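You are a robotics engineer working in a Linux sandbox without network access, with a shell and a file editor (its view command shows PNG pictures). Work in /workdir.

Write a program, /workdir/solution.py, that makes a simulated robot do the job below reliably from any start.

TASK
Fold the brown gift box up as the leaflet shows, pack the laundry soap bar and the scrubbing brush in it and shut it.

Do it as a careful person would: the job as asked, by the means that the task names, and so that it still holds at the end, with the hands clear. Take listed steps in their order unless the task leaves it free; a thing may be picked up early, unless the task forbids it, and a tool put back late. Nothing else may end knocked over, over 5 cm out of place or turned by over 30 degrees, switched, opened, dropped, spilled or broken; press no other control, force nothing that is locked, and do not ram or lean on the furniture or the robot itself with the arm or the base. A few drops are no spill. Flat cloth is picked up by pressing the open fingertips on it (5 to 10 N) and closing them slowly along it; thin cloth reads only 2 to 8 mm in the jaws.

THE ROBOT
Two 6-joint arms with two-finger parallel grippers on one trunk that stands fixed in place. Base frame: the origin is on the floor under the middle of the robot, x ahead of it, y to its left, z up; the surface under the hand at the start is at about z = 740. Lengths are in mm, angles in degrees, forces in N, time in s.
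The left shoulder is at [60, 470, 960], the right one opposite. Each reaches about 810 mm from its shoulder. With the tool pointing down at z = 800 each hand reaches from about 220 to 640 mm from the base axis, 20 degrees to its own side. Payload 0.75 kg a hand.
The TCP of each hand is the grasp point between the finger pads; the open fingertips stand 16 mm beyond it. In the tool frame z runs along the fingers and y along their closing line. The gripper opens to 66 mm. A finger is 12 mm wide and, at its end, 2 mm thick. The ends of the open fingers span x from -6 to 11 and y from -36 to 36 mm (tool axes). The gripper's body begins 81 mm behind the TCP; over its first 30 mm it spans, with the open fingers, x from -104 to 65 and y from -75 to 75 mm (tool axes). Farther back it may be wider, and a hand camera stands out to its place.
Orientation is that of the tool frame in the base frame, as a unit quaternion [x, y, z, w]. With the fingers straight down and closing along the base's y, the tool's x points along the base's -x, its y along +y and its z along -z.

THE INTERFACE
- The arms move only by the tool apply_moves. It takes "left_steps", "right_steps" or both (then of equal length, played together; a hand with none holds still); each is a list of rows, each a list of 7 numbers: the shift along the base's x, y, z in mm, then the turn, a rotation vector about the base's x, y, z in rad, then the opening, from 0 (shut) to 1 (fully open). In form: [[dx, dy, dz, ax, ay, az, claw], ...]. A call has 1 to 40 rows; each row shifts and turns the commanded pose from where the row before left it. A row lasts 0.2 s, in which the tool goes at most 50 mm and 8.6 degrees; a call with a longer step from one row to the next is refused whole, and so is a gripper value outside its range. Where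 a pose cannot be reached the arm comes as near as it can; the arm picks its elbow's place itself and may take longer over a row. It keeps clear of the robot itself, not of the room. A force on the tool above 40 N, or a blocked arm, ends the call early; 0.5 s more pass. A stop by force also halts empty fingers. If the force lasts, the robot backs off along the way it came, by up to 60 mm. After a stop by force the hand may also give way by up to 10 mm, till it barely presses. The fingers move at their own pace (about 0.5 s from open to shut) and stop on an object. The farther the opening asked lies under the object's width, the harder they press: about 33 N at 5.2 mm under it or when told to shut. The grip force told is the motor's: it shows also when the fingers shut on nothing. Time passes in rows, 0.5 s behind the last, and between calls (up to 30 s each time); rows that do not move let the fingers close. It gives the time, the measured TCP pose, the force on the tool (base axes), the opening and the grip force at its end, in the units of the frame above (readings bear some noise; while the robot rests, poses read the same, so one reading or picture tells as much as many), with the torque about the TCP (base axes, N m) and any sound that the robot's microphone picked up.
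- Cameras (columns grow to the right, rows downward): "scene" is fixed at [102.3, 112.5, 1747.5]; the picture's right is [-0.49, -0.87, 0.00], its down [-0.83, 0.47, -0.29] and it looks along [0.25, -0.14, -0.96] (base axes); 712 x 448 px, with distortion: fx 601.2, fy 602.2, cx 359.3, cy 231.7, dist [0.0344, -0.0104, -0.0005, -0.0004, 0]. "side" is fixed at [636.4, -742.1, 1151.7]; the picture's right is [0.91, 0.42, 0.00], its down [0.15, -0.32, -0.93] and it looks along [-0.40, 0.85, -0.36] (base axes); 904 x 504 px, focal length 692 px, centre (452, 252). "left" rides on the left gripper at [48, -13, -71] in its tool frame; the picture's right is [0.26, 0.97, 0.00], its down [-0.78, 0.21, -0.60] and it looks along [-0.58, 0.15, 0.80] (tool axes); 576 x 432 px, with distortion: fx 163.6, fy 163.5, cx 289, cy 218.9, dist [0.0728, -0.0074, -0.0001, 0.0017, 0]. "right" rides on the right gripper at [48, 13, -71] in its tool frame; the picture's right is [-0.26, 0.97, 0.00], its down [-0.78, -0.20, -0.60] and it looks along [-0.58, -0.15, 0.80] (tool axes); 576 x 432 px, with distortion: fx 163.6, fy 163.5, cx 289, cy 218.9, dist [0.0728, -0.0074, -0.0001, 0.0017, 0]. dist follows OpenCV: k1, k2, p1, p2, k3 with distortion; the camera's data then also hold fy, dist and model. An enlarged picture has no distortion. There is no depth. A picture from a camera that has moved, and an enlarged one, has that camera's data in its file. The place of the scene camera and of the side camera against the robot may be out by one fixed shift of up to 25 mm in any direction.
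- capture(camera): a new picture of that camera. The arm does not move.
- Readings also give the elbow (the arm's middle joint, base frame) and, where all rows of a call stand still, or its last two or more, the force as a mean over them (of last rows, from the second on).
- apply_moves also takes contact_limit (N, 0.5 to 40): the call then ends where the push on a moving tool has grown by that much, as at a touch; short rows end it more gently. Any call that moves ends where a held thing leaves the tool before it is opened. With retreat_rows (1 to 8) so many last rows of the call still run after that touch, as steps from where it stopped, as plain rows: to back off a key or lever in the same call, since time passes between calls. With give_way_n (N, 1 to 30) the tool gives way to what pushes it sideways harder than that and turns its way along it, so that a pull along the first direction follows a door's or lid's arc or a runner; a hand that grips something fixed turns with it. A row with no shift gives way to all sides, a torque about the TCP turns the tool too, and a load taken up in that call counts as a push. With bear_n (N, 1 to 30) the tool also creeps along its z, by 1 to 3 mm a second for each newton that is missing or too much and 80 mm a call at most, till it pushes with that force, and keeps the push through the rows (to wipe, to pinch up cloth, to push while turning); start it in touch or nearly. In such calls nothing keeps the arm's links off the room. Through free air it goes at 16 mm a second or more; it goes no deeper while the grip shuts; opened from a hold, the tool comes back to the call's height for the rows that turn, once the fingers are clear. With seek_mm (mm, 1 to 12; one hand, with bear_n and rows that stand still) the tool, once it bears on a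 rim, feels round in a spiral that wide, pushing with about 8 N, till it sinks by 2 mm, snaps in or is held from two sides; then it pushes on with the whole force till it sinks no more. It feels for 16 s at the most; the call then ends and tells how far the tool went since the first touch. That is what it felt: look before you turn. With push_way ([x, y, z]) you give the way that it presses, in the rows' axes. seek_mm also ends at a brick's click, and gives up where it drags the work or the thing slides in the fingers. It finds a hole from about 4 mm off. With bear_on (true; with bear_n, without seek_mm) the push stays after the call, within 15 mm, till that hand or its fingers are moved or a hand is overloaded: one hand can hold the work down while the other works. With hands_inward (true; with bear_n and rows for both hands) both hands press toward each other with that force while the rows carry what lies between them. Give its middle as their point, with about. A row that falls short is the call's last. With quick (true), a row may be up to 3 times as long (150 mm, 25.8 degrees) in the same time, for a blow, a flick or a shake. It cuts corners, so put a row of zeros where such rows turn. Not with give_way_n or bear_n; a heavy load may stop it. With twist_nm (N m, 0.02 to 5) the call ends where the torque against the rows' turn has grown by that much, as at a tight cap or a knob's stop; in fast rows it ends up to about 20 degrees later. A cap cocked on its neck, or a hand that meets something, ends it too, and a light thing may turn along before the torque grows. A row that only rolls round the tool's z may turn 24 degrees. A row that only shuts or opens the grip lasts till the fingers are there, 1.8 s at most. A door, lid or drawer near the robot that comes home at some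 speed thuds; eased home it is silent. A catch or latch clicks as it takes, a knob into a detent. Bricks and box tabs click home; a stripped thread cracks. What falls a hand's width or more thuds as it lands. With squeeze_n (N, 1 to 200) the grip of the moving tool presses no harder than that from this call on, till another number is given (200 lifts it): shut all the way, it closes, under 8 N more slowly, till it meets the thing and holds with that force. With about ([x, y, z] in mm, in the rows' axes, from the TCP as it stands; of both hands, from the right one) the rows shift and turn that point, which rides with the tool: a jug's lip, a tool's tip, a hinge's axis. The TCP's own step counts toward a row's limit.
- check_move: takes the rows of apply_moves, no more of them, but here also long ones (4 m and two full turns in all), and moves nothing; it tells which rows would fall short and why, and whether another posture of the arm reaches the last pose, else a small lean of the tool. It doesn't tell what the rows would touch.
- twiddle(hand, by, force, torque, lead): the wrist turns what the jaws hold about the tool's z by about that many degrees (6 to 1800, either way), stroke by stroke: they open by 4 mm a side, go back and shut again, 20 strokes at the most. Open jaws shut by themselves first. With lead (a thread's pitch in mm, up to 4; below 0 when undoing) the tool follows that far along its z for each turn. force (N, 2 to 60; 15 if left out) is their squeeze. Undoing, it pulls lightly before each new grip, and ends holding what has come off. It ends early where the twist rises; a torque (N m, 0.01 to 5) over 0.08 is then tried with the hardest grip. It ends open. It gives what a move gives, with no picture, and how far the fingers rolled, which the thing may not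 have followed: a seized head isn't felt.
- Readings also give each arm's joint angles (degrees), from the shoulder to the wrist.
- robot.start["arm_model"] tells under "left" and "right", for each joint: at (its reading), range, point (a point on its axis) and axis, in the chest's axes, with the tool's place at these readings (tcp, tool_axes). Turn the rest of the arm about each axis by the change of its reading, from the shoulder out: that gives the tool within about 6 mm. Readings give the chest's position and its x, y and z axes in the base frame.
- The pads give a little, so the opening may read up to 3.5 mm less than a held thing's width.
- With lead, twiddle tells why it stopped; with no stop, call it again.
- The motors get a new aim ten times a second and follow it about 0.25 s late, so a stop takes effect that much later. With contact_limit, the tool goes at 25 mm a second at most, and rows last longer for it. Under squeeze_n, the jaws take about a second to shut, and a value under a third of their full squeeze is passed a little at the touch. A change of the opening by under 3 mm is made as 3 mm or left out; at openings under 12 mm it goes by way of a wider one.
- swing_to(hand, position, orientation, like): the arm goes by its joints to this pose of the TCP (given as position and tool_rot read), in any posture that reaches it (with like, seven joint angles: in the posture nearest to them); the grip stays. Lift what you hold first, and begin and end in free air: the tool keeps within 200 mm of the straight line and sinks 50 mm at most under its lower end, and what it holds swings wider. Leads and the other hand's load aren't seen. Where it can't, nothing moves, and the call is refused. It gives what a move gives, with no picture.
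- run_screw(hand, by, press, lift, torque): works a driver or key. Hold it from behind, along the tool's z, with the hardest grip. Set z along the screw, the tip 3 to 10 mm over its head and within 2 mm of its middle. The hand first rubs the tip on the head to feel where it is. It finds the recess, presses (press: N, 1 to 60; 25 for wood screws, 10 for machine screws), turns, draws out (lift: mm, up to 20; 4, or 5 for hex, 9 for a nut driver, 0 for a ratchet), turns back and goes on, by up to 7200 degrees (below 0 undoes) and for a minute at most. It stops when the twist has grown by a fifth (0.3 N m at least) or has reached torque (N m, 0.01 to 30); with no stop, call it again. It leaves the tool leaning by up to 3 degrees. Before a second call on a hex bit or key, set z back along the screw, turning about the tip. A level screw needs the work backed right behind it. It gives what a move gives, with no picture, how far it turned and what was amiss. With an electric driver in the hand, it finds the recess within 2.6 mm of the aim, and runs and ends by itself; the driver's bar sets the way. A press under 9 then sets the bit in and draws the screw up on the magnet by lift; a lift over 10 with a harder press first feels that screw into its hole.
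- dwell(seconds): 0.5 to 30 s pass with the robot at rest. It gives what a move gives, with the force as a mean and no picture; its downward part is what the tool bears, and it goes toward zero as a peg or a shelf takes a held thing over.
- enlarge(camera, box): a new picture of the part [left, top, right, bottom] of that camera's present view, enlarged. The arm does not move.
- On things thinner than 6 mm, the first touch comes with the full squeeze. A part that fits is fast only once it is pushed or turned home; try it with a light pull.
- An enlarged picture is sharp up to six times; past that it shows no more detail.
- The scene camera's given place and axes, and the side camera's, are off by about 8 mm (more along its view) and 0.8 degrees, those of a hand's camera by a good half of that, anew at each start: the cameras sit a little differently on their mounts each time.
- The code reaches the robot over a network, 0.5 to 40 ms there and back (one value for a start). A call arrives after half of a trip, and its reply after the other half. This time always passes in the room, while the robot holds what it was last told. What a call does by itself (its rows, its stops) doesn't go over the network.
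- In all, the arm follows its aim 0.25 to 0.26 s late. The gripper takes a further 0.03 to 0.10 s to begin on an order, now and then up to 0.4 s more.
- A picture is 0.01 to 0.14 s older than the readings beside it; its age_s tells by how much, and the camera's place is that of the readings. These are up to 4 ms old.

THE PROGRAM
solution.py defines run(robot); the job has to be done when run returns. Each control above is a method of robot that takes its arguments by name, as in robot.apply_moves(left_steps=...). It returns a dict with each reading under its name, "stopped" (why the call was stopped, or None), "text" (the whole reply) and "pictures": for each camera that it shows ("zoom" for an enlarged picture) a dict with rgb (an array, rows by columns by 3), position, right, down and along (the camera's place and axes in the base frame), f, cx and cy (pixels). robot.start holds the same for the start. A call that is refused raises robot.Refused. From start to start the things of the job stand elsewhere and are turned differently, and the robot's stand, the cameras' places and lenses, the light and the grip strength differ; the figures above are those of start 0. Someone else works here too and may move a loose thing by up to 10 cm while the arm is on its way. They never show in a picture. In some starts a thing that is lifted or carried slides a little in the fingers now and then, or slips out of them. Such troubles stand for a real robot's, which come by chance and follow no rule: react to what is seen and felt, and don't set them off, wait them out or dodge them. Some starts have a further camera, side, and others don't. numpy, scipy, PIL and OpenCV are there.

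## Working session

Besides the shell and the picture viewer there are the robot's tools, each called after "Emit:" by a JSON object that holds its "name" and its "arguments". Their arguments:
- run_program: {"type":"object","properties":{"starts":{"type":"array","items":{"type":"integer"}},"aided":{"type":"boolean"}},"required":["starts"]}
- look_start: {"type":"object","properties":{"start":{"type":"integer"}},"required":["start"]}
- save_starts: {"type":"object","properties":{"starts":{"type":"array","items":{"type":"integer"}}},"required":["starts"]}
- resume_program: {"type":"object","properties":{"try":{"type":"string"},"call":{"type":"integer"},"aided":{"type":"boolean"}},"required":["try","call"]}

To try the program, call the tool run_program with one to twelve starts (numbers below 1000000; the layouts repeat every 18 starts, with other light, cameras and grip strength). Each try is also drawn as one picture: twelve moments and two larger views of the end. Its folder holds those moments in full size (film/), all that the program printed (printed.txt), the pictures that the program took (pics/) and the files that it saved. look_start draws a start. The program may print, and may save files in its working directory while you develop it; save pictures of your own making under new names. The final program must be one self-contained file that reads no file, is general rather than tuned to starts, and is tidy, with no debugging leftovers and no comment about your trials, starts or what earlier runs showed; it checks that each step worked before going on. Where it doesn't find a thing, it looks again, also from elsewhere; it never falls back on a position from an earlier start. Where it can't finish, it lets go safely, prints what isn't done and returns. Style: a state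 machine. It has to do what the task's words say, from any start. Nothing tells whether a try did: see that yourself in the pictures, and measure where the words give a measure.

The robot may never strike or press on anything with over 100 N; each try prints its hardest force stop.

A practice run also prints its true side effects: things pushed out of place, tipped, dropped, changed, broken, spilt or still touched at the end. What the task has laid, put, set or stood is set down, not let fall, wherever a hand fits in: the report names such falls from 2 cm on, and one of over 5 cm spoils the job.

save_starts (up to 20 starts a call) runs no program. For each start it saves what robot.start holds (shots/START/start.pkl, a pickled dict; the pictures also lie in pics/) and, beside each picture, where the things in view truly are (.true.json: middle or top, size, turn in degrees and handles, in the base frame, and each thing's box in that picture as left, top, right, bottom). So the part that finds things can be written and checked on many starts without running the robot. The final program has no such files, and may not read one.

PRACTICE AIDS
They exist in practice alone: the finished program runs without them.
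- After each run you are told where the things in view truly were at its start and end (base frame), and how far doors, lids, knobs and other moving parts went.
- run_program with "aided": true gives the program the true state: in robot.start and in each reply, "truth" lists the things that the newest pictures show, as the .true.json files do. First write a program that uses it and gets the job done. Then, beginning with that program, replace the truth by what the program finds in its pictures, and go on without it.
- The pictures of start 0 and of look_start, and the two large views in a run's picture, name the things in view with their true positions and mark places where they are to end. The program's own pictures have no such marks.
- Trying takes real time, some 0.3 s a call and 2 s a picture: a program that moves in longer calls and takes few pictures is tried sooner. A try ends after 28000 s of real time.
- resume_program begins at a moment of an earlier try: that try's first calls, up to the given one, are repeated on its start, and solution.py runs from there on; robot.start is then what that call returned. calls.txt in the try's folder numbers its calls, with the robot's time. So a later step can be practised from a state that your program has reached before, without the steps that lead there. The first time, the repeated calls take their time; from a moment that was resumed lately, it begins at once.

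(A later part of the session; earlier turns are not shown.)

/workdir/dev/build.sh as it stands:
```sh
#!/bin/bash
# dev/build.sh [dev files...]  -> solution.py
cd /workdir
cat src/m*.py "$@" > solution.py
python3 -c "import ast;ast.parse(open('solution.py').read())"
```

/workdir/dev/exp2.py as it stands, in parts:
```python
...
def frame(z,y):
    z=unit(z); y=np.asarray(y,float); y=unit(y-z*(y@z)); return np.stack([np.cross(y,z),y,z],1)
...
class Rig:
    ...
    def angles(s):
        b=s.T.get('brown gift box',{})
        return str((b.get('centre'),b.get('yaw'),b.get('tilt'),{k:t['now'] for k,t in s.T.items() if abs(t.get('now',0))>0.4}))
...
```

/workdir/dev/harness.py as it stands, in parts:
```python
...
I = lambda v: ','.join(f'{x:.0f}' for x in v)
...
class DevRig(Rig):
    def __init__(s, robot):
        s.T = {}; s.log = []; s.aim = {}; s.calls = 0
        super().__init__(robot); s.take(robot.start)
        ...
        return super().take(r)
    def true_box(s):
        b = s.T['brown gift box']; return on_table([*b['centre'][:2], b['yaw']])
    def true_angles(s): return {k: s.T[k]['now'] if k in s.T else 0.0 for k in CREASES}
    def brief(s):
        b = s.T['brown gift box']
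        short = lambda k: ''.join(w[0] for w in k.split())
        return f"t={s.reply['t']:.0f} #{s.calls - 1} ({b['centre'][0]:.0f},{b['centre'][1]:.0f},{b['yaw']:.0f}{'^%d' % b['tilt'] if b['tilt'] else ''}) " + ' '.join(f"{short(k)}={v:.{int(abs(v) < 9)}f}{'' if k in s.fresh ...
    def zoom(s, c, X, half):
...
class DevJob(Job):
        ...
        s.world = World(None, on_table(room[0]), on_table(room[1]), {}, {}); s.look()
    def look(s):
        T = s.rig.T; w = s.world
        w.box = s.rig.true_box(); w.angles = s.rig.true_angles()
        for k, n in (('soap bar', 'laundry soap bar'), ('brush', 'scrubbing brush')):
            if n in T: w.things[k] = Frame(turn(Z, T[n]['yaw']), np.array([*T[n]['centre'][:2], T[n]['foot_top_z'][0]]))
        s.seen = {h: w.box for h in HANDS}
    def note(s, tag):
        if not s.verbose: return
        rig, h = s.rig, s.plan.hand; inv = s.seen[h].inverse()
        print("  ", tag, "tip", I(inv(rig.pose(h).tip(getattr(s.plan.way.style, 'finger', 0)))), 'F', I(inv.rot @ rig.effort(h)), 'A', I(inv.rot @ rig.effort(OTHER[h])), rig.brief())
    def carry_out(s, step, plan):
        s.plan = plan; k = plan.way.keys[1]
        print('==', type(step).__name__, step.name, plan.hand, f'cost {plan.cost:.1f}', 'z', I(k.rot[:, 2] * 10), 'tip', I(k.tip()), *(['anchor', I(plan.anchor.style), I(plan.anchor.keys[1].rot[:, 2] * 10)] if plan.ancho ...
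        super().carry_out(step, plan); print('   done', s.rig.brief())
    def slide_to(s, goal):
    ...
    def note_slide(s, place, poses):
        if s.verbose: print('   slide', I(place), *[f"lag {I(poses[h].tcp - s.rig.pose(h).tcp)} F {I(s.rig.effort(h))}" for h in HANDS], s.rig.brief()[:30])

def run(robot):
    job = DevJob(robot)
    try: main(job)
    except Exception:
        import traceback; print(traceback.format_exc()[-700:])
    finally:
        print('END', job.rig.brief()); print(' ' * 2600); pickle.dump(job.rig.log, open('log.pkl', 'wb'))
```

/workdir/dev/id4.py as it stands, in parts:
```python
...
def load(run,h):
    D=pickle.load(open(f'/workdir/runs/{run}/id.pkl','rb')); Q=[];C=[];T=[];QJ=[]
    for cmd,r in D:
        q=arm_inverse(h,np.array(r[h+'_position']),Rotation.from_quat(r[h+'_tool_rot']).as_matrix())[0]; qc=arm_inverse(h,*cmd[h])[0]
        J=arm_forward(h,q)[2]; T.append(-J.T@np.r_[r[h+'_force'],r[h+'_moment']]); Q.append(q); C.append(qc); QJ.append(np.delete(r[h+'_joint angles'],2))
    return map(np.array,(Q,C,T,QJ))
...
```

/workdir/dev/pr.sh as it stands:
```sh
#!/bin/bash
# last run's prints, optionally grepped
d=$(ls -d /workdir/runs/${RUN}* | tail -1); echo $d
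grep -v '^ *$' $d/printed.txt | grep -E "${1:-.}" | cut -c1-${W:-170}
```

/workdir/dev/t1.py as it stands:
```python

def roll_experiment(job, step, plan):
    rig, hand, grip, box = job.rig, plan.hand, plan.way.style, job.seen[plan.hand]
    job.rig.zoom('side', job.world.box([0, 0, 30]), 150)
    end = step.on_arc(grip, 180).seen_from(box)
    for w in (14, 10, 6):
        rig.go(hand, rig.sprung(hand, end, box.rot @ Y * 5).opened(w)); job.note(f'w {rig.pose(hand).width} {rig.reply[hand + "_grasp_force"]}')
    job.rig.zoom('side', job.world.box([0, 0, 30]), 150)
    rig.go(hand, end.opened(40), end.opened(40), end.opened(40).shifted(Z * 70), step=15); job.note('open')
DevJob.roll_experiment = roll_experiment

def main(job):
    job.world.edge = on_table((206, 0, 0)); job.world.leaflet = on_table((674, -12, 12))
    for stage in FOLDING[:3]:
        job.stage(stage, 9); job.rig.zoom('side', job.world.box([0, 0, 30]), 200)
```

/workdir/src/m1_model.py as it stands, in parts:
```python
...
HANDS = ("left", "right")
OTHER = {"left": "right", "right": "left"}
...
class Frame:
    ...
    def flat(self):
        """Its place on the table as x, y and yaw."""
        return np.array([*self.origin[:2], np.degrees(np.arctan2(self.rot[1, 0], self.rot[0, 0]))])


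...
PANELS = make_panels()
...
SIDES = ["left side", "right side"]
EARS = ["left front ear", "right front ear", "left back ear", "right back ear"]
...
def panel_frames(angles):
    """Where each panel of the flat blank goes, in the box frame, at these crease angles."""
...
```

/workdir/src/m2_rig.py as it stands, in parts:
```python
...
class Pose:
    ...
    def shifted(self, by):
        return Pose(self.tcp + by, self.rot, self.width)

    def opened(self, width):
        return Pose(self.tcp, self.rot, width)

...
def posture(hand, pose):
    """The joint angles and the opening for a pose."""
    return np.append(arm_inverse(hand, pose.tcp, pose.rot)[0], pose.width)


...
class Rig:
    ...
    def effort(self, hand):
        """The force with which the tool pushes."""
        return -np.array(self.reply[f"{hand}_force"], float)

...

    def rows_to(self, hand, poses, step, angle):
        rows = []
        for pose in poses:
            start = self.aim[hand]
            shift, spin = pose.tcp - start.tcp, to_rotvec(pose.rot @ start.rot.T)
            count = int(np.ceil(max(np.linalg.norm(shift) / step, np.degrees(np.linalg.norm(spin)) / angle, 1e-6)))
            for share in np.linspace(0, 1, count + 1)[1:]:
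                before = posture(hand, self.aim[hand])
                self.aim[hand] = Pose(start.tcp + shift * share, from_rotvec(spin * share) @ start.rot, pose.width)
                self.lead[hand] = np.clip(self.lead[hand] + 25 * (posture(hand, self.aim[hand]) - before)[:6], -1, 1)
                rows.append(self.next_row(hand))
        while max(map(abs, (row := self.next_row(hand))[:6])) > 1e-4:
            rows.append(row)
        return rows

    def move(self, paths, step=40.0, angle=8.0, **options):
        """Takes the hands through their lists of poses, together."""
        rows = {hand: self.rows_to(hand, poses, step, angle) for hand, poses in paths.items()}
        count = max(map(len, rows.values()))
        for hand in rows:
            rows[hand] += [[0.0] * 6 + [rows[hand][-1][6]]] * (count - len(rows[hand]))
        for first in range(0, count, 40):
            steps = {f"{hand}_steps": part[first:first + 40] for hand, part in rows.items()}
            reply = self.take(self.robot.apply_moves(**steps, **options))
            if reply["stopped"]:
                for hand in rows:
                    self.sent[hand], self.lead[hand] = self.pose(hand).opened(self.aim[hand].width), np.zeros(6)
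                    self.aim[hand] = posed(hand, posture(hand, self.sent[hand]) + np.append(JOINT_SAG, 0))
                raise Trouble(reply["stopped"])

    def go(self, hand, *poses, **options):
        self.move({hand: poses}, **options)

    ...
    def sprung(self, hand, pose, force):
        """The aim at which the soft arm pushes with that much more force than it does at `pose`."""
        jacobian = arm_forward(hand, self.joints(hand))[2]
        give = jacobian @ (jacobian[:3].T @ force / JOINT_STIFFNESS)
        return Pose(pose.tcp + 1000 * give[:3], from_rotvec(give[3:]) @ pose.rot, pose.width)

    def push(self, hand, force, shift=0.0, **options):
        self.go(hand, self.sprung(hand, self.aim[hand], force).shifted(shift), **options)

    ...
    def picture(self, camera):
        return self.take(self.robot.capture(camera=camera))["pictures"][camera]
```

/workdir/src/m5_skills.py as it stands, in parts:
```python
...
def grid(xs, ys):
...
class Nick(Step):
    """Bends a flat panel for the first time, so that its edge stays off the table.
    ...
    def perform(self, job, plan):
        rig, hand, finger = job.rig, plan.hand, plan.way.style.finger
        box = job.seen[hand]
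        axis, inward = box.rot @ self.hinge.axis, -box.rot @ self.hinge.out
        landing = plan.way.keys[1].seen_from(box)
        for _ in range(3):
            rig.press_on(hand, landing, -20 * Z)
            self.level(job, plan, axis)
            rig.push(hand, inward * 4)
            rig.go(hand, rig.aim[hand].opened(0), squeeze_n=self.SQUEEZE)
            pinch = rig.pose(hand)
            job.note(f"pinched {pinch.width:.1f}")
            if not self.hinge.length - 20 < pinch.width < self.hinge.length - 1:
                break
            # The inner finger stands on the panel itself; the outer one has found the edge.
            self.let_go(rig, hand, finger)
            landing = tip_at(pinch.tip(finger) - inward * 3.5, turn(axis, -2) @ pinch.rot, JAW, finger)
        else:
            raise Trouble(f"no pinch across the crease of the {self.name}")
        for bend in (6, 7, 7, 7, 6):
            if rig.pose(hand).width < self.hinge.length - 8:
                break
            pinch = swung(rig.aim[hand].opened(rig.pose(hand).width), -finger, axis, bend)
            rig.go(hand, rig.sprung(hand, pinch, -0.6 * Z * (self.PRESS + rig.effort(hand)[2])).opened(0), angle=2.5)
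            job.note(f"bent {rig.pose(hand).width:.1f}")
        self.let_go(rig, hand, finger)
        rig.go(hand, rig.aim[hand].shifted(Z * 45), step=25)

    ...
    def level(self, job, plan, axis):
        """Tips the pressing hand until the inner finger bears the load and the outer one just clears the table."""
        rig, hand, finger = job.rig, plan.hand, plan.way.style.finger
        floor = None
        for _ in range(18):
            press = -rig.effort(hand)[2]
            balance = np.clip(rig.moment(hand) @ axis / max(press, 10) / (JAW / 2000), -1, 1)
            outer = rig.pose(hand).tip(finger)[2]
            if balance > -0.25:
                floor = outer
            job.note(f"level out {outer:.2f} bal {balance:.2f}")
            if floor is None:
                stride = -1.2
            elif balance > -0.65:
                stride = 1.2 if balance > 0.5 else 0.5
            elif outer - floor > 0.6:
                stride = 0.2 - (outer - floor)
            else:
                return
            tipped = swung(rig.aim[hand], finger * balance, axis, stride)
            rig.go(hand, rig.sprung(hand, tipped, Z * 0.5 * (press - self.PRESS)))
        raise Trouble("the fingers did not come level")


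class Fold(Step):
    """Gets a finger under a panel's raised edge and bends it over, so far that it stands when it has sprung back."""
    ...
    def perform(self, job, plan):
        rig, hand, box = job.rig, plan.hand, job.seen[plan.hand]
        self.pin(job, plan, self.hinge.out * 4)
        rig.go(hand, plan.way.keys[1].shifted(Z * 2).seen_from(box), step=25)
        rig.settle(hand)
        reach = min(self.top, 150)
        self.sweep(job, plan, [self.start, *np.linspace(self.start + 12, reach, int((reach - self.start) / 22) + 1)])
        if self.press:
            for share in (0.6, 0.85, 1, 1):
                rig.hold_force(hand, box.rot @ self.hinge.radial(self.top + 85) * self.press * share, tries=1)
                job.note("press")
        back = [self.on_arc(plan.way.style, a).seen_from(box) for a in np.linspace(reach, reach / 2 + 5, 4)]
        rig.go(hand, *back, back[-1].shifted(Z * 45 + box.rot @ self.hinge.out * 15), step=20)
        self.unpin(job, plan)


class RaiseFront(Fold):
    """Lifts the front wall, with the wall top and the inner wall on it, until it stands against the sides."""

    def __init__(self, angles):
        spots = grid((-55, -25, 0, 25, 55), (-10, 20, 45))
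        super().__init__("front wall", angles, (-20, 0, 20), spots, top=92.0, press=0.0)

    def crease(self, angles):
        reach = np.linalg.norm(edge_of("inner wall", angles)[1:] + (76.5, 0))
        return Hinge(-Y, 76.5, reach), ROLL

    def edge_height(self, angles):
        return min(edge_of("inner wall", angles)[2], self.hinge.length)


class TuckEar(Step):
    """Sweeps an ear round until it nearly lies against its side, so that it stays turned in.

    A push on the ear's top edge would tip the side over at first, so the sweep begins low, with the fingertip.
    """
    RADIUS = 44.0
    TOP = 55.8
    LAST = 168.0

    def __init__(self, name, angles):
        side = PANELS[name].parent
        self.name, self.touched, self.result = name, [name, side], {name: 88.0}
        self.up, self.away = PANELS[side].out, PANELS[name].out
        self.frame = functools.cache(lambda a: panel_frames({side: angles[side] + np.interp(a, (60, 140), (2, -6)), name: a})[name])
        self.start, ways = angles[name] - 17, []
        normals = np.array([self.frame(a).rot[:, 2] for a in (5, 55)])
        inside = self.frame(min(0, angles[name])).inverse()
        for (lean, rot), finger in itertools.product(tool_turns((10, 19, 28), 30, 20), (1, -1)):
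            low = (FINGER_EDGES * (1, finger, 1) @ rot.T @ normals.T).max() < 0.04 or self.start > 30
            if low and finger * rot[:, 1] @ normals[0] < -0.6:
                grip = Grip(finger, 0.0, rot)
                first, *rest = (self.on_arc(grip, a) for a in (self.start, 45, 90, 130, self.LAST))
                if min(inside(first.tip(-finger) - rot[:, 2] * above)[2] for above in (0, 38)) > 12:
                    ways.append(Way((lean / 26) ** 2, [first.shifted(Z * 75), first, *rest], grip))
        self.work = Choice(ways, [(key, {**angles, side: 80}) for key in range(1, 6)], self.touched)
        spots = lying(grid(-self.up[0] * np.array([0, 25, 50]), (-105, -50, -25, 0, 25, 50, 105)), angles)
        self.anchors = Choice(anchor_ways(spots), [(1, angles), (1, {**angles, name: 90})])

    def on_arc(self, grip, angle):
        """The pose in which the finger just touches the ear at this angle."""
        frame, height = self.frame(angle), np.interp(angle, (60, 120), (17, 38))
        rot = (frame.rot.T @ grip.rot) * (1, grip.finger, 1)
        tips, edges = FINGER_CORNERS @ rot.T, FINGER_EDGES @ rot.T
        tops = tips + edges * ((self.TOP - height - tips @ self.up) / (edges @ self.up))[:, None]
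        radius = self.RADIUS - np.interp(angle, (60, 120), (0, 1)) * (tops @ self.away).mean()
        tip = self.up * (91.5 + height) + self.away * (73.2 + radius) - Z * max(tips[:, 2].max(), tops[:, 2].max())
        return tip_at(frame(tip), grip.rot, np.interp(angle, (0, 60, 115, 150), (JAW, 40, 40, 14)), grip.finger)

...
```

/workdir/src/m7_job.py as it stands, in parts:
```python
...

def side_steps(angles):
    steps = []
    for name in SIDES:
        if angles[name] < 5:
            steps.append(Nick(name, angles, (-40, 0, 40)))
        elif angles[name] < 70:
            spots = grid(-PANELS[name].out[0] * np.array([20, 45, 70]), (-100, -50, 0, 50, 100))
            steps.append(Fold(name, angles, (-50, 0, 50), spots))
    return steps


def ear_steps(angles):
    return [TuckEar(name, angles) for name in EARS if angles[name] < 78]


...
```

```bash
cd /workdir; python3 - <<'E'
s=open('src/m2_rig.py').read()
s=s.replace("def rows_to(self, hand, poses, step, angle):","def rows_to(self, hand, poses, step, angle, stuck):")
s=s.replace("""                self.lead[hand] = np.clip(self.lead[hand] + 25 * (posture(hand, self.aim[hand]) - before)[:6], -1, 1)
""","""                if not stuck:
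                    self.lead[hand] = np.clip(self.lead[hand] + 25 * (posture(hand, self.aim[hand]) - before)[:6], -1, 1)
""")
s=s.replace('''    def move(self, paths, step=40.0, angle=8.0, **options):
        """Takes the hands through their lists of poses, together."""
        rows = {hand: self.rows_to(hand, poses, step, angle) for''','''    def move(self, paths, step=40.0, angle=8.0, stuck=False, **options):
        """Takes the hands through their lists of poses, together. A tool that is stuck only changes its push."""
        rows = {hand: self.rows_to(hand, poses, step, angle, stuck) for''')
s=s.replace("""self.go(hand, self.sprung(hand, self.aim[hand], force).shifted(shift), **options)""","""self.go(hand, self.sprung(hand, self.aim[hand], force), stuck=True)""").replace("def push(self, hand, force, shift=0.0, **options):","def push(self, hand, force):")
open('src/m2_rig.py','w').write(s)
s=open('src/m5_skills.py').read()
s=s.replace("rig.go(hand, rig.aim[hand].opened(0), squeeze_n=self.SQUEEZE)","rig.go(hand, rig.aim[hand].opened(0), stuck=True, squeeze_n=self.SQUEEZE)")
s=s.replace(".opened(0), angle=2.5)",".opened(0), angle=2.5, stuck=True)")
s=s.replace("rig.go(hand, rig.sprung(hand, tipped, Z * 0.5 * (press - self.PRESS)))","rig.go(hand, rig.sprung(hand, tipped, Z * 0.5 * (press - self.PRESS)), stuck=True)")
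s=s.replace("""    A push on the ear's top edge would tip the side over at first, so the sweep begins low, with the fingertip.
    \"\"\"
    RADIUS = 44.0
""","""    A push on the ear's top edge would tip the side over at first, so the sweep begins with the fingertip, low down.
    \"\"\"
    RADIUS = 45.0
    HEIGHT = 18.0
""")
s=s.replace("""panel_frames({side: angles[side] + np.interp(a, (60, 140), (2, -6)), name: a})""","""panel_frames({side: np.interp(a, (0, 70, 120, 160), (angles[side], 89, 89, 83)), name: a})""")
s=s.replace("""        frame, height = self.frame(angle), np.interp(angle, (60, 120), (17, 38))
""","""        frame, height = self.frame(angle), self.HEIGHT
""")
open('src/m5_skills.py','w').write(s)
s=open('dev/harness.py').read()
s=s.replace("""        super().carry_out(step, plan); print""","""        s.snap = True; super().carry_out(step, plan); s.snap = False; print""")
s=s.replace("""    def look(s):
        T =""","""    snap = False
    def look(s):
        if s.snap:
            for c in (*HANDS, 'side', 'scene'):
                if c == 'side' and s.rig.calls % 2: continue
                p = s.rig.picture(c)
            s.rig.shots.append((s.rig.calls - 1, s.rig.reply['t'], s.rig.true_box().flat(), s.rig.true_angles()))
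        T =""")
s=s.replace("s.T = {}; s.log = [];","s.T = {}; s.shots = []; s.log = [];")
open('dev/harness.py','w').write(s)
E
ls runs/035_start15/pics | head -8; python3 -c "
import json;print(json.load(open('runs/035_start15/pics/'+sorted(__import__('os').listdir('runs/035_start15/pics'))[12])))" | cut -c1-900
```

```text
000_left.json
000_left.png
000_right.json
000_right.png
000_scene.json
000_scene.png
000_side.json
000_side.png
{'position': [409.3, -20.0, 885.9], 'right': [0.1973, -0.9803, 0.0122], 'down': [-0.7386, -0.1404, 0.6593], 'along': [-0.6446, -0.1391, -0.7518], 'f': 163.6, 'cx': 289.0, 'cy': 218.9, 'fy': 163.5, 'dist': [0.0728, -0.0074, -0.0001, 0.0017, 0], 'model': 'radial', 'age_s': 0.014}
```

```bash
cd /workdir; python3 - <<'E'
s=open('dev/harness.py').read()
s=s.replace("""            for c in (*HANDS, 'side', 'scene'):
                if c == 'side' and s.rig.calls % 2: continue
                p = s.rig.picture(c)
            s.rig.shots.append((s.rig.calls - 1, s.rig.reply['t'], s.rig.true_box().flat(), s.rig.true_angles()))
""","""            for c in (*HANDS, 'scene'): s.rig.picture(c)
""")
s=s.replace("""    def true_box(s):""","""    def picture(s, c):
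        p = super().picture(c)
        s.shots.append((c, p['position'], {k: v for k, v in s.reply.items() if k not in ('pictures', 'truth', 'text')}, dict(s.T), set(s.fresh))); return p
    def true_box(s):""")
s=s.replace("pickle.dump(job.rig.log, open('log.pkl', 'wb'))","pickle.dump(job.rig.log, open('log.pkl', 'wb')); pickle.dump(job.rig.shots, open('shots.pkl', 'wb'))")
s=s.replace("""'A', I(inv.rot @ rig.effort(OTHER[h])), rig.brief())""","""'A', I(inv.rot @ rig.effort(OTHER[h])), rig.brief(True))""")
s=s.replace("""    def brief(s):
        b = s.T['brown gift box']""","""    told = {}
    def brief(s, changes=False):
        b = s.T['brown gift box']; old, s.told = s.told, s.true_angles()""")
s=s.replace("if abs(v) > 0.6)","if (abs(v - old.get(k, 0)) if changes else abs(v)) > 0.6)")
s=s.replace("""        if s.verbose: print('   slide'""","""        if s.verbose > 1: print('   slide'""")
open('dev/harness.py','w').write(s)
E
dev/build.sh dev/harness.py dev/t1.py && echo ok; df -h /workdir | tail -1
```

```text
ok
/dev/vda        252G  1.8G   80G   3% /
```

Emit:
{"name": "resume_program", "arguments": {"try": "033_start15", "call": 97, "aided": true}}

```text
start 15: the program ran to its end; ended at 380 s after 228 calls; force stops 1, the hardest at 40 N; side effects: gift box is still touched; gift box inner is still touched; picture: runs/038_start15/film.png
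truly, at the start (base frame, mm): brown gift box middle [398.0, 58.0, 741.0], turned 38.0 degrees; laundry soap bar middle [357.0, -330.0, 754.0], turned 12.0 degrees; brown gift box inside top [397.0, 60.0, 743.0], turned 38.0 degrees; scrubbing brush middle [336.0, -225.0, 755.0], turned 8.0 degrees; brown gift box back wall middle [333.0, 141.0, 741.0], turned to -0.0 degrees (shut 90.0, open 0.0); brown gift box left back ear middle [240.0, 65.0, 741.0], turned to 0.0 degrees (shut 90.0, open 0.0); brown gift box left side middle [303.0, -16.0, 741.0], turned to 0.0 degrees (shut 90.0, open 0.0); brown gift box lid middle [271.0, 220.0, 741.0], turned to -0.0 degrees (shut 90.0, open 0.0); brown gift box right back ear middle [429.0, 213.0, 741.0], turned to 0.0 degrees (shut 90.0, open 0.0); brown gift box right side middle [493.0, 133.0, 741.0], turned to -0.0 degrees (shut 90.0, open 0.0); brown gift box left lid wing middle [184.0, 156.0, 741.0], turned to 0.0 degrees (shut 90.0, open 0.0); brown gift box left front ear middle [367.0, -96.0, 741.0], turned to -0.0 degrees (shut 90.0, open 0.0); brown gift box front wall middle [463.0, -24.0, 741.0], turned to -0.0 degrees (shut 90.0, open 0.0); brown gift box right lid wing middle [355.0, 290.0, 741.0], turned to 0.0 degrees (shut 90.0, open 0.0); brown gift box wall top middle [483.0, -50.0, 741.0], turned to -0.0 degrees (shut 90.0, open 0.0); brown gift box right front ear middle [556.0, 52.0, 741.0], turned to -0.0 degrees (shut 90.0, open 0.0)
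truly, at the end (base frame, mm): brown gift box middle [391.0, 51.0, 741.0], turned -19.0 degrees; laundry soap bar middle [357.0, -330.0, 754.0], turned 12.0 degrees; brown gift box inside top [392.0, 52.0, 743.0], turned -19.0 degrees; scrubbing brush middle [336.0, -225.0, 755.0], turned 8.0 degrees; brown gift box wall top middle [371.0, -8.0, 800.0], turned to 37.1 degrees (shut 90.0, open 0.0); brown gift box inner wall middle [381.0, 20.0, 809.0], turned to 26.5 degrees (shut 90.0, open 0.0); brown gift box front wall middle [368.0, -16.0, 770.0], turned to 101.7 degrees (shut 90.0, open 0.0); brown gift box back wall middle [426.0, 150.0, 742.0], turned to 0.1 degrees (shut 90.0, open 0.0); brown gift box left back ear middle [346.0, 146.0, 778.0], turned to 85.3 degrees (shut 90.0, open 0.0); brown gift box right back ear middle [486.0, 98.0, 779.0], turned to 85.8 degrees (shut 90.0, open 0.0); brown gift box right front ear middle [452.0, -26.0, 775.0], turned to 135.2 degrees (shut 90.0, open 0.0); brown gift box left front ear middle [297.0, 29.0, 775.0], turned to 137.5 degrees (shut 90.0, open 0.0); brown gift box left side middle [296.0, 84.0, 768.0], turned to 70.1 degrees (shut 90.0, open 0.0); brown gift box right side middle [487.0, 18.0, 768.0], turned to 69.3 degrees (shut 90.0, open 0.0); brown gift box lid middle [458.0, 245.0, 742.0], turned to -0.1 degrees (shut 90.0, open 0.0); brown gift box left lid wing middle [357.0, 283.0, 742.0], turned to 0.1 degrees (shut 90.0, open 0.0)
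truly, parts that move: brown gift box back wall turns from 90 (shut) to 0 (open) degrees: -0 at the start, -0 to 0.1 on the way, 0.1 at the end; brown gift box left back ear turns from 90 (shut) to 0 (open) degrees: 0 at the start, -25.7 to 160.5 on the way, 85.3 at the end; brown gift box left side turns from 90 (shut) to 0 (open) degrees: 0 at the start, 0 to 91.9 on the way, 70.1 at the end; brown gift box lid turns from 90 (shut) to 0 (open) degrees: -0 at the start, -0.1 to -0 on the way, -0.1 at the end; brown gift box right back ear turns from 90 (shut) to 0 (open) degrees: 0 at the start, -33.5 to 164 on the way, 85.8 at the end; brown gift box right side turns from 90 (shut) to 0 (open) degrees: -0 at the start, -0 to 92 on the way, 69.3 at the end; brown gift box left lid wing turns from 90 (shut) to 0 (open) degrees: 0 at the start, 0 to 0.1 on the way, 0.1 at the end; brown gift box left front ear turns from 90 (shut) to 0 (open) degrees: -0 at the start, -25.5 to 165.1 on the way, 137.5 at the end
```

```bash
cd /workdir; W=130 dev/pr.sh | sed -e 's/ A [-0-9,]*//; s/ t=[0-9]*//; s/^ *//' | head -100
```

```text
/workdir/runs/038_start15
== TuckEar left front ear right cost 1.4 z 3,2,-9 tip -98,-106,24 anchor 25,50,3 -1,-2,-10
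lag [-5.  1. -3.] tip -104,-120,20 F 6,0,-2 #18 (403,61,40) ls=84 lfe=-15 lbe=-26 rs=85 rfe=-34 rbe=-34
lag [ 1. -1. -1.] tip -88,-117,20 F 7,1,-1 #19 (403,61,40) lfe=2.0
lag [ 3. -3. -0.] tip -71,-108,21 F 7,2,-2 #20 (403,61,40) lfe=28
lag [ 4. -2.  1.] tip -56,-97,19 F 6,2,-2 #21 (403,61,40) ls=86 lfe=55
lag [ 6. -2.  3.] tip -39,-86,18 F 7,2,-1 #22 (403,61,40) ls=88 lfe=76
lag [3. 1. 3.] tip -22,-69,18 F 8,1,-3 #23 (403,61,40) ls=90 lfe=103
lag [2. 1. 4.] tip -32,-42,20 F -10,-1,3 #24 (403,61,40) ls=82 lfe=139
lag [-3.  4.  2.] tip -56,-31,22 F -9,-1,3 #25 (403,61,40) ls=79 lfe=165
lag [-2.  0. -0.] tip -54,-27,25 F -1,0,3 #26 (403,61,40) lfe=162
done #33 (403,61,40) ls=79 lfe=86 lbe=-25 rs=85 rfe=-34 rbe=-34
== TuckEar right back ear left cost 1.5 z -3,-2,-9 tip 102,114,22 anchor -50,-25,3 2,1,-10
lag [ 3.  3. -1.] tip 108,113,19 F -2,5,2 #44 (405,65,40) rbe=-6.0
lag [ 0.  2. -1.] tip 93,116,20 F -4,6,2 #45 (405,65,40) rbe=19
lag [-2.  1.  0.] tip 76,113,20 F 0,-4,-1 #46 (405,65,40) rs=87 rbe=42
lag [-2. -1. -0.] tip 60,104,21 F 1,-6,-2 #47 (405,65,40) rbe=63
lag [-8. -8. -1.] tip 50,98,21 F -2,-8,-4 #48 (405,65,40) rs=92 rbe=78
lag [1. 2. 0.] tip 20,70,21 F 1,-5,-2 #49 (405,65,40) rbe=96
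lag [ 0. -1.  1.] tip 36,44,22 F 2,-6,-1 #50 (405,65,40) rs=82 rbe=132
lag [-0. -3.  1.] tip 52,33,23 F 3,-7,-2 #51 (405,65,40) rbe=164
lag [-2. -1.  1.] tip 52,31,24 F 0,-3,-0 #52 (405,65,40) 
done #59 (405,64,40) ls=79 lfe=86 lbe=-25 rs=82 rfe=-34 rbe=86
== Slide 367,60,333 cpu 21
done #81 (383,56,-18) ls=80 lfe=86 lbe=-25? rs=82? rfe=-34 rbe=86
== TuckEar left back ear left cost 1.5 z 1,-2,-10 tip -108,86,14 anchor 0,-50,3 -2,4,-9
lag [-6.  1. -2.] tip -111,114,17 F 5,-2,-2 #92 (387,62,-18) lbe=-13
lag [-1.  2. -1.] tip -86,117,21 F 5,-2,-0 #93 (387,61,-18) ls=80 lbe=12
lag [ 1.  0. -0.] tip -70,111,22 F 6,-4,-2 #94 (387,61,-18) ls=85 lbe=34
lag [ 1. -0. -0.] tip -57,101,21 F 6,-4,-2 #95 (387,61,-18) ls=89 lbe=61
lag [5. 3. 2.] tip -44,83,19 F 6,-3,-1 #96 (387,61,-18) ls=92 lbe=91
lag [4. 0. 2.] tip -33,64,18 F 4,-4,-0 #97 (387,61,-18) lbe=117
lag [3. 0. 1.] tip -40,41,23 F -6,2,3 #98 (387,61,-18) ls=84 lbe=141
lag [ 1. -2.  1.] tip -62,25,23 F -5,3,3 #99 (387,61,-18) ls=73 lbe=160
lag [ 0. -1. -0.] tip -61,24,23 F -1,1,3 #100 (387,61,-18) lbe=159
done #107 (387,62,-18) ls=67 lfe=86 lbe=85 rs=82 rfe=-34 rbe=86
== TuckEar right front ear right cost 2.5 z -2,4,-9 tip 110,-103,13 anchor -50,25,3 3,0,-10
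lag [ 7. -5.  2.] tip 106,-111,14 F -4,-6,4 #117 (388,60,-18) rfe=-3.3
lag [ 3. -4. -0.] tip 92,-116,19 F -5,-6,3 #118 (388,60,-18) rfe=19
lag [ 0. -0. -1.] tip 75,-115,22 F -4,-6,4 #119 (388,60,-18) rfe=38
lag [-2. -1. -3.] tip 59,-101,24 F 2,5,-2 #120 (388,60,-18) rfe=61
lag [-4.  1. -1.] tip 43,-85,22 F 2,5,-2 #121 (388,60,-18) rfe=83
lag [-6.  4. -1.] tip 30,-61,22 F 3,6,-2 #122 (388,60,-18) rs=84 rfe=108
lag [-5.  3.  0.] tip 42,-32,23 F 4,7,-2 #123 (388,60,-18) rs=78 rfe=136
lag [-7.  8.  3.] tip 58,-25,22 F 4,8,-2 #124 (388,60,-18) rs=64 rfe=146
lag [-4.  2.  1.] tip 53,-20,24 F -3,-5,3 #125 (388,60,-18) rs=63 rfe=143
done #132 (388,60,-18) ls=67 lfe=86 lbe=85 rs=69 rfe=76 rbe=86
== TuckEar right front ear right cost 1.9 z 0,3,-9 tip 42,-115,18 anchor -50,25,3 3,0,-10
lag [-0. -5. -3.] tip 42,-84,23 F 3,6,-2 #141 (389,60,-18) rs=72 rfe=86
lag [-4.  1. -1.] tip 39,-63,21 F 2,6,-2 #142 (389,60,-18) rs=74 rfe=107
lag [-4.  3.  1.] tip 53,-39,22 F 3,7,-2 #143 (389,60,-18) rs=68 rfe=131
lag [-2.  4.  3.] tip 67,-28,20 F 5,8,-0 #144 (389,60,-18) rs=63 rfe=152
lag [-3.  3.  3.] tip 68,-27,20 F -1,-2,3 #145 (389,60,-18) rs=62 rfe=154
done #152 (389,59,-18) ls=67 lfe=86 lbe=85 rs=70 rfe=83 rbe=86
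== Nick inner wall right cost 1.4 z 2,1,-10 tip -1,-169,3
level out 741.19 bal -0.76 tip -0,-201,1 F 1,-3,-18 #163 (390,60,-17) 
level out 740.47 bal -0.69 tip -0,-201,0 F -0,-3,-23 #164 (390,60,-17) 
level out 739.85 bal 1.00 tip 0,-201,-0 F -1,-6,-30 #165 (389,60,-18) 
level out 739.89 bal -0.49 tip -0,-201,-0 F 1,1,-22 #166 (389,60,-18) 
level out 740.02 bal -1.00 tip -0,-202,0 F 1,4,-25 #167 (389,60,-18) 
pinched 49.1 tip -3,-188,1 F 1,1,-21 #169 (389,57,-18) 
level out 740.79 bal 1.00 tip -4,-192,1 F -1,-3,-20 #174 (389,58,-18) 
level out 740.72 bal 0.74 tip -4,-192,1 F -0,-1,-21 #175 (389,58,-18) 
level out 740.23 bal 0.59 tip -4,-192,0 F -0,-2,-22 #176 (389,58,-18) 
level out 740.70 bal -0.89 tip -5,-194,1 F 1,3,-26 #177 (389,58,-18) 
pinched 58.5 tip -7,-187,1 F 0,4,-23 #179 (389,58,-18) 
bent 58.1 tip -8,-187,5 F -1,1,-22 #180 (389,58,-18) iw=5.6
bent 57.7 tip -8,-186,10 F -2,-2,-21 #181 (389,58,-18) wt=3.9 iw=9
bent 57.7 tip -9,-186,16 F -1,-3,-26 #182 (390,56,-18) wt=7.5 iw=14
bent 57.3 tip -10,-185,21 F -1,-2,-24 #183 (390,54,-19) wt=9 iw=20
bent 56.9 tip -10,-184,25 F -1,-2,-25 #184 (390,53,-19) iw=26
done #190 (390,52,-19) iw=7.2 ls=67 lfe=86 lbe=85 rs=70 rfe=82 rbe=86
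== RaiseFront front wall right cost 1.2 z -2,3,-9 tip 1,-199,8 anchor 0,45,3 -0,-3,-10
lag [-1. -4. -3.] tip -0,-190,7 F 4,10,-3 #200 (390,51,-19) wt=-1.5 iw=5.5
lag [ 0. -1.  0.] tip -1,-187,24 F 1,5,3 #201 (390,51,-19) fw=1.7 wt=4.1 iw=14
lag [3. 0. 1.] tip -3,-172,59 F 2,3,3 #202 (390,51,-19) fw=13 wt=11 iw=21
lag [2. 1. 2.] tip -2,-144,86 F 4,8,-2 #203 (390,51,-19) fw=27 wt=18 iw=28
lag [-1.  1. -1.] tip 1,-109,106 F 3,8,-1 #204 (390,51,-19) fw=51 wt=16 iw=24
lag [-2.  1. -1.] tip 2,-73,111 F 4,8,-1 #205 (390,51,-19) fw=73 wt=14 iw=22
done #212 (391,51,-19) fw=33 wt=4.9 iw=11 ls=67 lfe=86 lbe=85 rs=70 rfe=83 rbe=86
== RollOver inner wall right cost 2.5 z -2,4,-9 tip -1,-203,50 anchor 0,45,3 -0,-5,-9
lag [-1. -1. -2.] tip -2,-166,75 F 1,6,-2 #223 (391,50,-19) fw=48 wt=11 iw=19
lag [ 0. -2. -0.] tip -4,-113,84 F 2,6,-1 #224 (391,50,-19) fw=80 wt=10 iw=17 rfe=86
lag [ 1. -3. -1.] tip -5,-97,82 F 1,7,-3 #225 (391,50,-19) fw=90 lfe=93 rfe=92
lag [ 2. -1.  1.] tip -6,-87,70 F 2,5,-6 #226 (391,50,-19) fw=97 wt=17 iw=24 ls=68 lfe=109 rfe=111
lag [ 1. -1. -2.] tip -5,-78,58 F 4,10,-15 #227 (391,50,-19) fw=100 wt=34 iw=29 ls=70 lfe=127 rfe=130
NOTE stops so far: 1, the hardest at 40 N
NOTE stopped in row 2 (right hand): the force on the tool passed its limit at 40 N (the readings are from after the stop); the 
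in path], most=10, note=job.note)
~~~~~~~~~~^^^^^^^^^^^^^^^^^^^^^^^^^^^^^^^^^^^^^^^^^^^^^^^^^^^^^^^^^^^^^^^^^^^^^^^^^^^^^^^^^^^^^^^^^^^^^^^^
File "solution.py", line 417, in follow
self.go(hand, self.sprung(hand, pose, force + extra), step=step)
~~~~~~~^^^^^^^^^^^^^^^^^^^^^^^^^^^^^^^^^^^^^^^^^^^^^^^^^^^^^^^^^
File "solution.py", line 385, in go
self.move({hand: poses}, **options)
~~~~~~~~~^^^^^^^^^^^^^^^^^^^^^^^^^^
File "solution.py", line 382, in move
raise Trouble(reply["stopped"])
<run_path>.Trouble: stopped in row 2 (right hand): the force on the tool passed its limit at 40 N (the readings are from after the
END #228 (391,51,-19) fw=102 wt=37 iw=26 ls=70 lfe=138 lbe=85 rs=69 rfe=135 rbe=86
```

```bash
cd /workdir
grep -E "done|END" runs/038*/printed.txt | cut -c1-40; python3 - <<'E'
s=open('/workdir/src/m7_job.py').read()
s=s.replace('''def side_steps(angles):
    steps = []
    for name in SIDES:
        if angles[name] < 5:
            steps.append(Nick(name, angles, (-40, 0, 40)))
        elif angles[name] < 70:
            spots = grid(-PANELS[name].out[0] * np.array([20, 45, 70]), (-100, -50, 0, 50, 100))
            steps.append(Fold(name, angles, (-50, 0, 50), spots))
    return steps


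def ear_steps(angles):
    return [TuckEar(name, angles) for name in EARS if angles[name] < 78]
''','''def across_from(side):
    return grid(-PANELS[side].out[0] * np.array([20, 45, 70]), (-100, -50, 0, 50, 100))


def ears_of(side):
    return [ear for ear in EARS if PANELS[ear].parent == side]


def side_steps(angles):
    steps = []
    for name in SIDES:
        if angles[name] < 5:
            steps.append(Nick(name, angles, (-40, 0, 40)))
        elif angles[name] < 78 and max(angles[ear] for ear in ears_of(name)) < 30:
            steps.append(Fold(name, angles, (-50, 0, 50), across_from(name)))
    return steps


def ear_steps(angles):
    steps = []
    for side in SIDES:
        ears = [TuckEar(ear, angles) for ear in ears_of(side) if angles[ear] < 78]
        steps += ears or [StandSide(side, angles, across_from(side))] * (angles[side] < 80)
    return steps
''')
open('/workdir/src/m7_job.py','w').write(s)
s=open('/workdir/src/m5_skills.py').read()
s=s.replace('''class RaiseFront(Fold):''','''class StandSide(Fold):
    """Pushes a side upright again. Tucking its ears leaves it leaning outward."""
    push = 3.0

    def __init__(self, name, angles, spots):
        super().__init__(name, angles, (-30, 0, 30), spots, top=94.0, press=0.0)
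        self.result = {name: 85.0}


class RaiseFront(Fold):''')
s=s.replace("np.linspace(self.start + 12, reach, int((reach - self.start) / 22) + 1)])","np.linspace(self.start + 12, reach, int((reach - self.start) / 26) + 2)])")
s=s.replace("self.name, self.touched, self.result = name, [name, side], {name: 88.0}","self.name, self.touched, self.result = name, [name, side], {name: 88.0, side: 72.0}")
open('/workdir/src/m5_skills.py','w').write(s)
E
sed -i 's/steps += ears or \[StandSide(side, angles, across_from(side))\] \* (angles\[side\] < 80)/steps += ears if ears or angles[side] > 80 else [StandSide(side, angles, across_from(side))]/' src/m7_job.py
dev/build.sh dev/harness.py dev/t1.py; sed -n '247,251p' runs/038*/calls.txt
```

```text
   done t=148 #33 (403,61,40) ls=79 lfe=
   done t=172 #59 (405,64,40) ls=79 lfe=
   done t=216 #81 (383,56,-18) ls=80 lfe
   done t=245 #107 (387,62,-18) ls=67 lf
   done t=267 #132 (388,60,-18) ls=67 lf
   done t=292 #152 (389,59,-18) ls=67 lf
   done t=336 #190 (390,52,-19) iw=7.2 l
   done t=360 #212 (391,51,-19) fw=33 wt
END t=380 #228 (391,51,-19) fw=102 wt=37
247 291.5 s capture
248 291.6 s capture
249 291.6 s capture
250 291.6 s enlarge
251 297.7 s apply_moves
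```

Emit:
{"name": "resume_program", "arguments": {"try": "038_start15", "call": 249, "aided": true}}

```text
start 15: the program ran to its end; ended at 561 s after 255 calls; force stops 1, the hardest at 43 N; side effects: gift box inner is still touched; gift box back is still touched; picture: runs/039_start15/film.png
truly, at the start (base frame, mm): brown gift box middle [398.0, 58.0, 741.0], turned 38.0 degrees; laundry soap bar middle [357.0, -330.0, 754.0], turned 12.0 degrees; brown gift box inside top [397.0, 60.0, 743.0], turned 38.0 degrees; scrubbing brush middle [336.0, -225.0, 755.0], turned 8.0 degrees; brown gift box back wall middle [333.0, 141.0, 741.0], turned to -0.0 degrees (shut 90.0, open 0.0); brown gift box left back ear middle [240.0, 65.0, 741.0], turned to 0.0 degrees (shut 90.0, open 0.0); brown gift box left side middle [303.0, -16.0, 741.0], turned to 0.0 degrees (shut 90.0, open 0.0); brown gift box lid middle [271.0, 220.0, 741.0], turned to -0.0 degrees (shut 90.0, open 0.0); brown gift box right back ear middle [429.0, 213.0, 741.0], turned to 0.0 degrees (shut 90.0, open 0.0); brown gift box right side middle [493.0, 133.0, 741.0], turned to -0.0 degrees (shut 90.0, open 0.0); brown gift box left lid wing middle [184.0, 156.0, 741.0], turned to 0.0 degrees (shut 90.0, open 0.0); brown gift box left front ear middle [367.0, -96.0, 741.0], turned to -0.0 degrees (shut 90.0, open 0.0); brown gift box front wall middle [463.0, -24.0, 741.0], turned to -0.0 degrees (shut 90.0, open 0.0); brown gift box right lid wing middle [355.0, 290.0, 741.0], turned to 0.0 degrees (shut 90.0, open 0.0); brown gift box wall top middle [483.0, -50.0, 741.0], turned to -0.0 degrees (shut 90.0, open 0.0); brown gift box right front ear middle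 [556.0, 52.0, 741.0], turned to -0.0 degrees (shut 90.0, open 0.0)
truly, at the end (base frame, mm): brown gift box middle [346.0, 36.0, 741.0], turned 6.0 degrees; laundry soap bar middle [357.0, -330.0, 754.0], turned 12.0 degrees; brown gift box inside top [345.0, 38.0, 743.0], turned 6.0 degrees; scrubbing brush middle [336.0, -225.0, 755.0], turned 8.0 degrees; brown gift box back wall middle [334.0, 141.0, 741.0], turned to -0.0 degrees (shut 90.0, open 0.0); brown gift box inner wall middle [354.0, -45.0, 798.0], turned to 87.7 degrees (shut 90.0, open 0.0); brown gift box wall top middle [357.0, -72.0, 792.0], turned to 32.1 degrees (shut 90.0, open 0.0); brown gift box front wall middle [355.0, -56.0, 765.0], turned to 55.5 degrees (shut 90.0, open 0.0); brown gift box right back ear middle [399.0, 118.0, 770.0], turned to 85.4 degrees (shut 90.0, open 0.0); brown gift box left back ear middle [275.0, 105.0, 770.0], turned to 84.6 degrees (shut 90.0, open 0.0); brown gift box left front ear middle [291.0, -41.0, 770.0], turned to 95.0 degrees (shut 90.0, open 0.0); brown gift box right front ear middle [415.0, -30.0, 770.0], turned to 90.2 degrees (shut 90.0, open 0.0); brown gift box lid middle [323.0, 240.0, 742.0], turned to 0.0 degrees (shut 90.0, open 0.0); brown gift box left side middle [254.0, 26.0, 770.0], turned to 89.4 degrees (shut 90.0, open 0.0); brown gift box right side middle [437.0, 46.0, 770.0], turned to 89.8 degrees (shut 90.0, open 0.0); brown gift box right lid wing middle [431.0, 255.0, 742.0], turned to 0.1 degrees (shut 90.0, open 0.0)
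truly, parts that move: brown gift box back wall turns from 90 (shut) to 0 (open) degrees: -0 at the start, -0 to 13.1 on the way, -0 at the end; brown gift box left back ear turns from 90 (shut) to 0 (open) degrees: 0 at the start, -25.7 to 160.5 on the way, 84.6 at the end; brown gift box left side turns from 90 (shut) to 0 (open) degrees: 0 at the start, 0 to 92 on the way, 89.4 at the end; brown gift box lid turns from 90 (shut) to 0 (open) degrees: -0 at the start, -0 to 7.8 on the way, 0 at the end; brown gift box right back ear turns from 90 (shut) to 0 (open) degrees: 0 at the start, 0 to 85.8 on the way, 85.4 at the end; brown gift box right side turns from 90 (shut) to 0 (open) degrees: -0 at the start, -0 to 92 on the way, 89.8 at the end; brown gift box left lid wing turns from 90 (shut) to 0 (open) degrees: 0 at the start, 0 to 0.1 on the way, 0.1 at the end; brown gift box left front ear turns from 90 (shut) to 0 (open) degrees: -0 at the start, -25.5 to 165.1 on the way, 95 at the end
```

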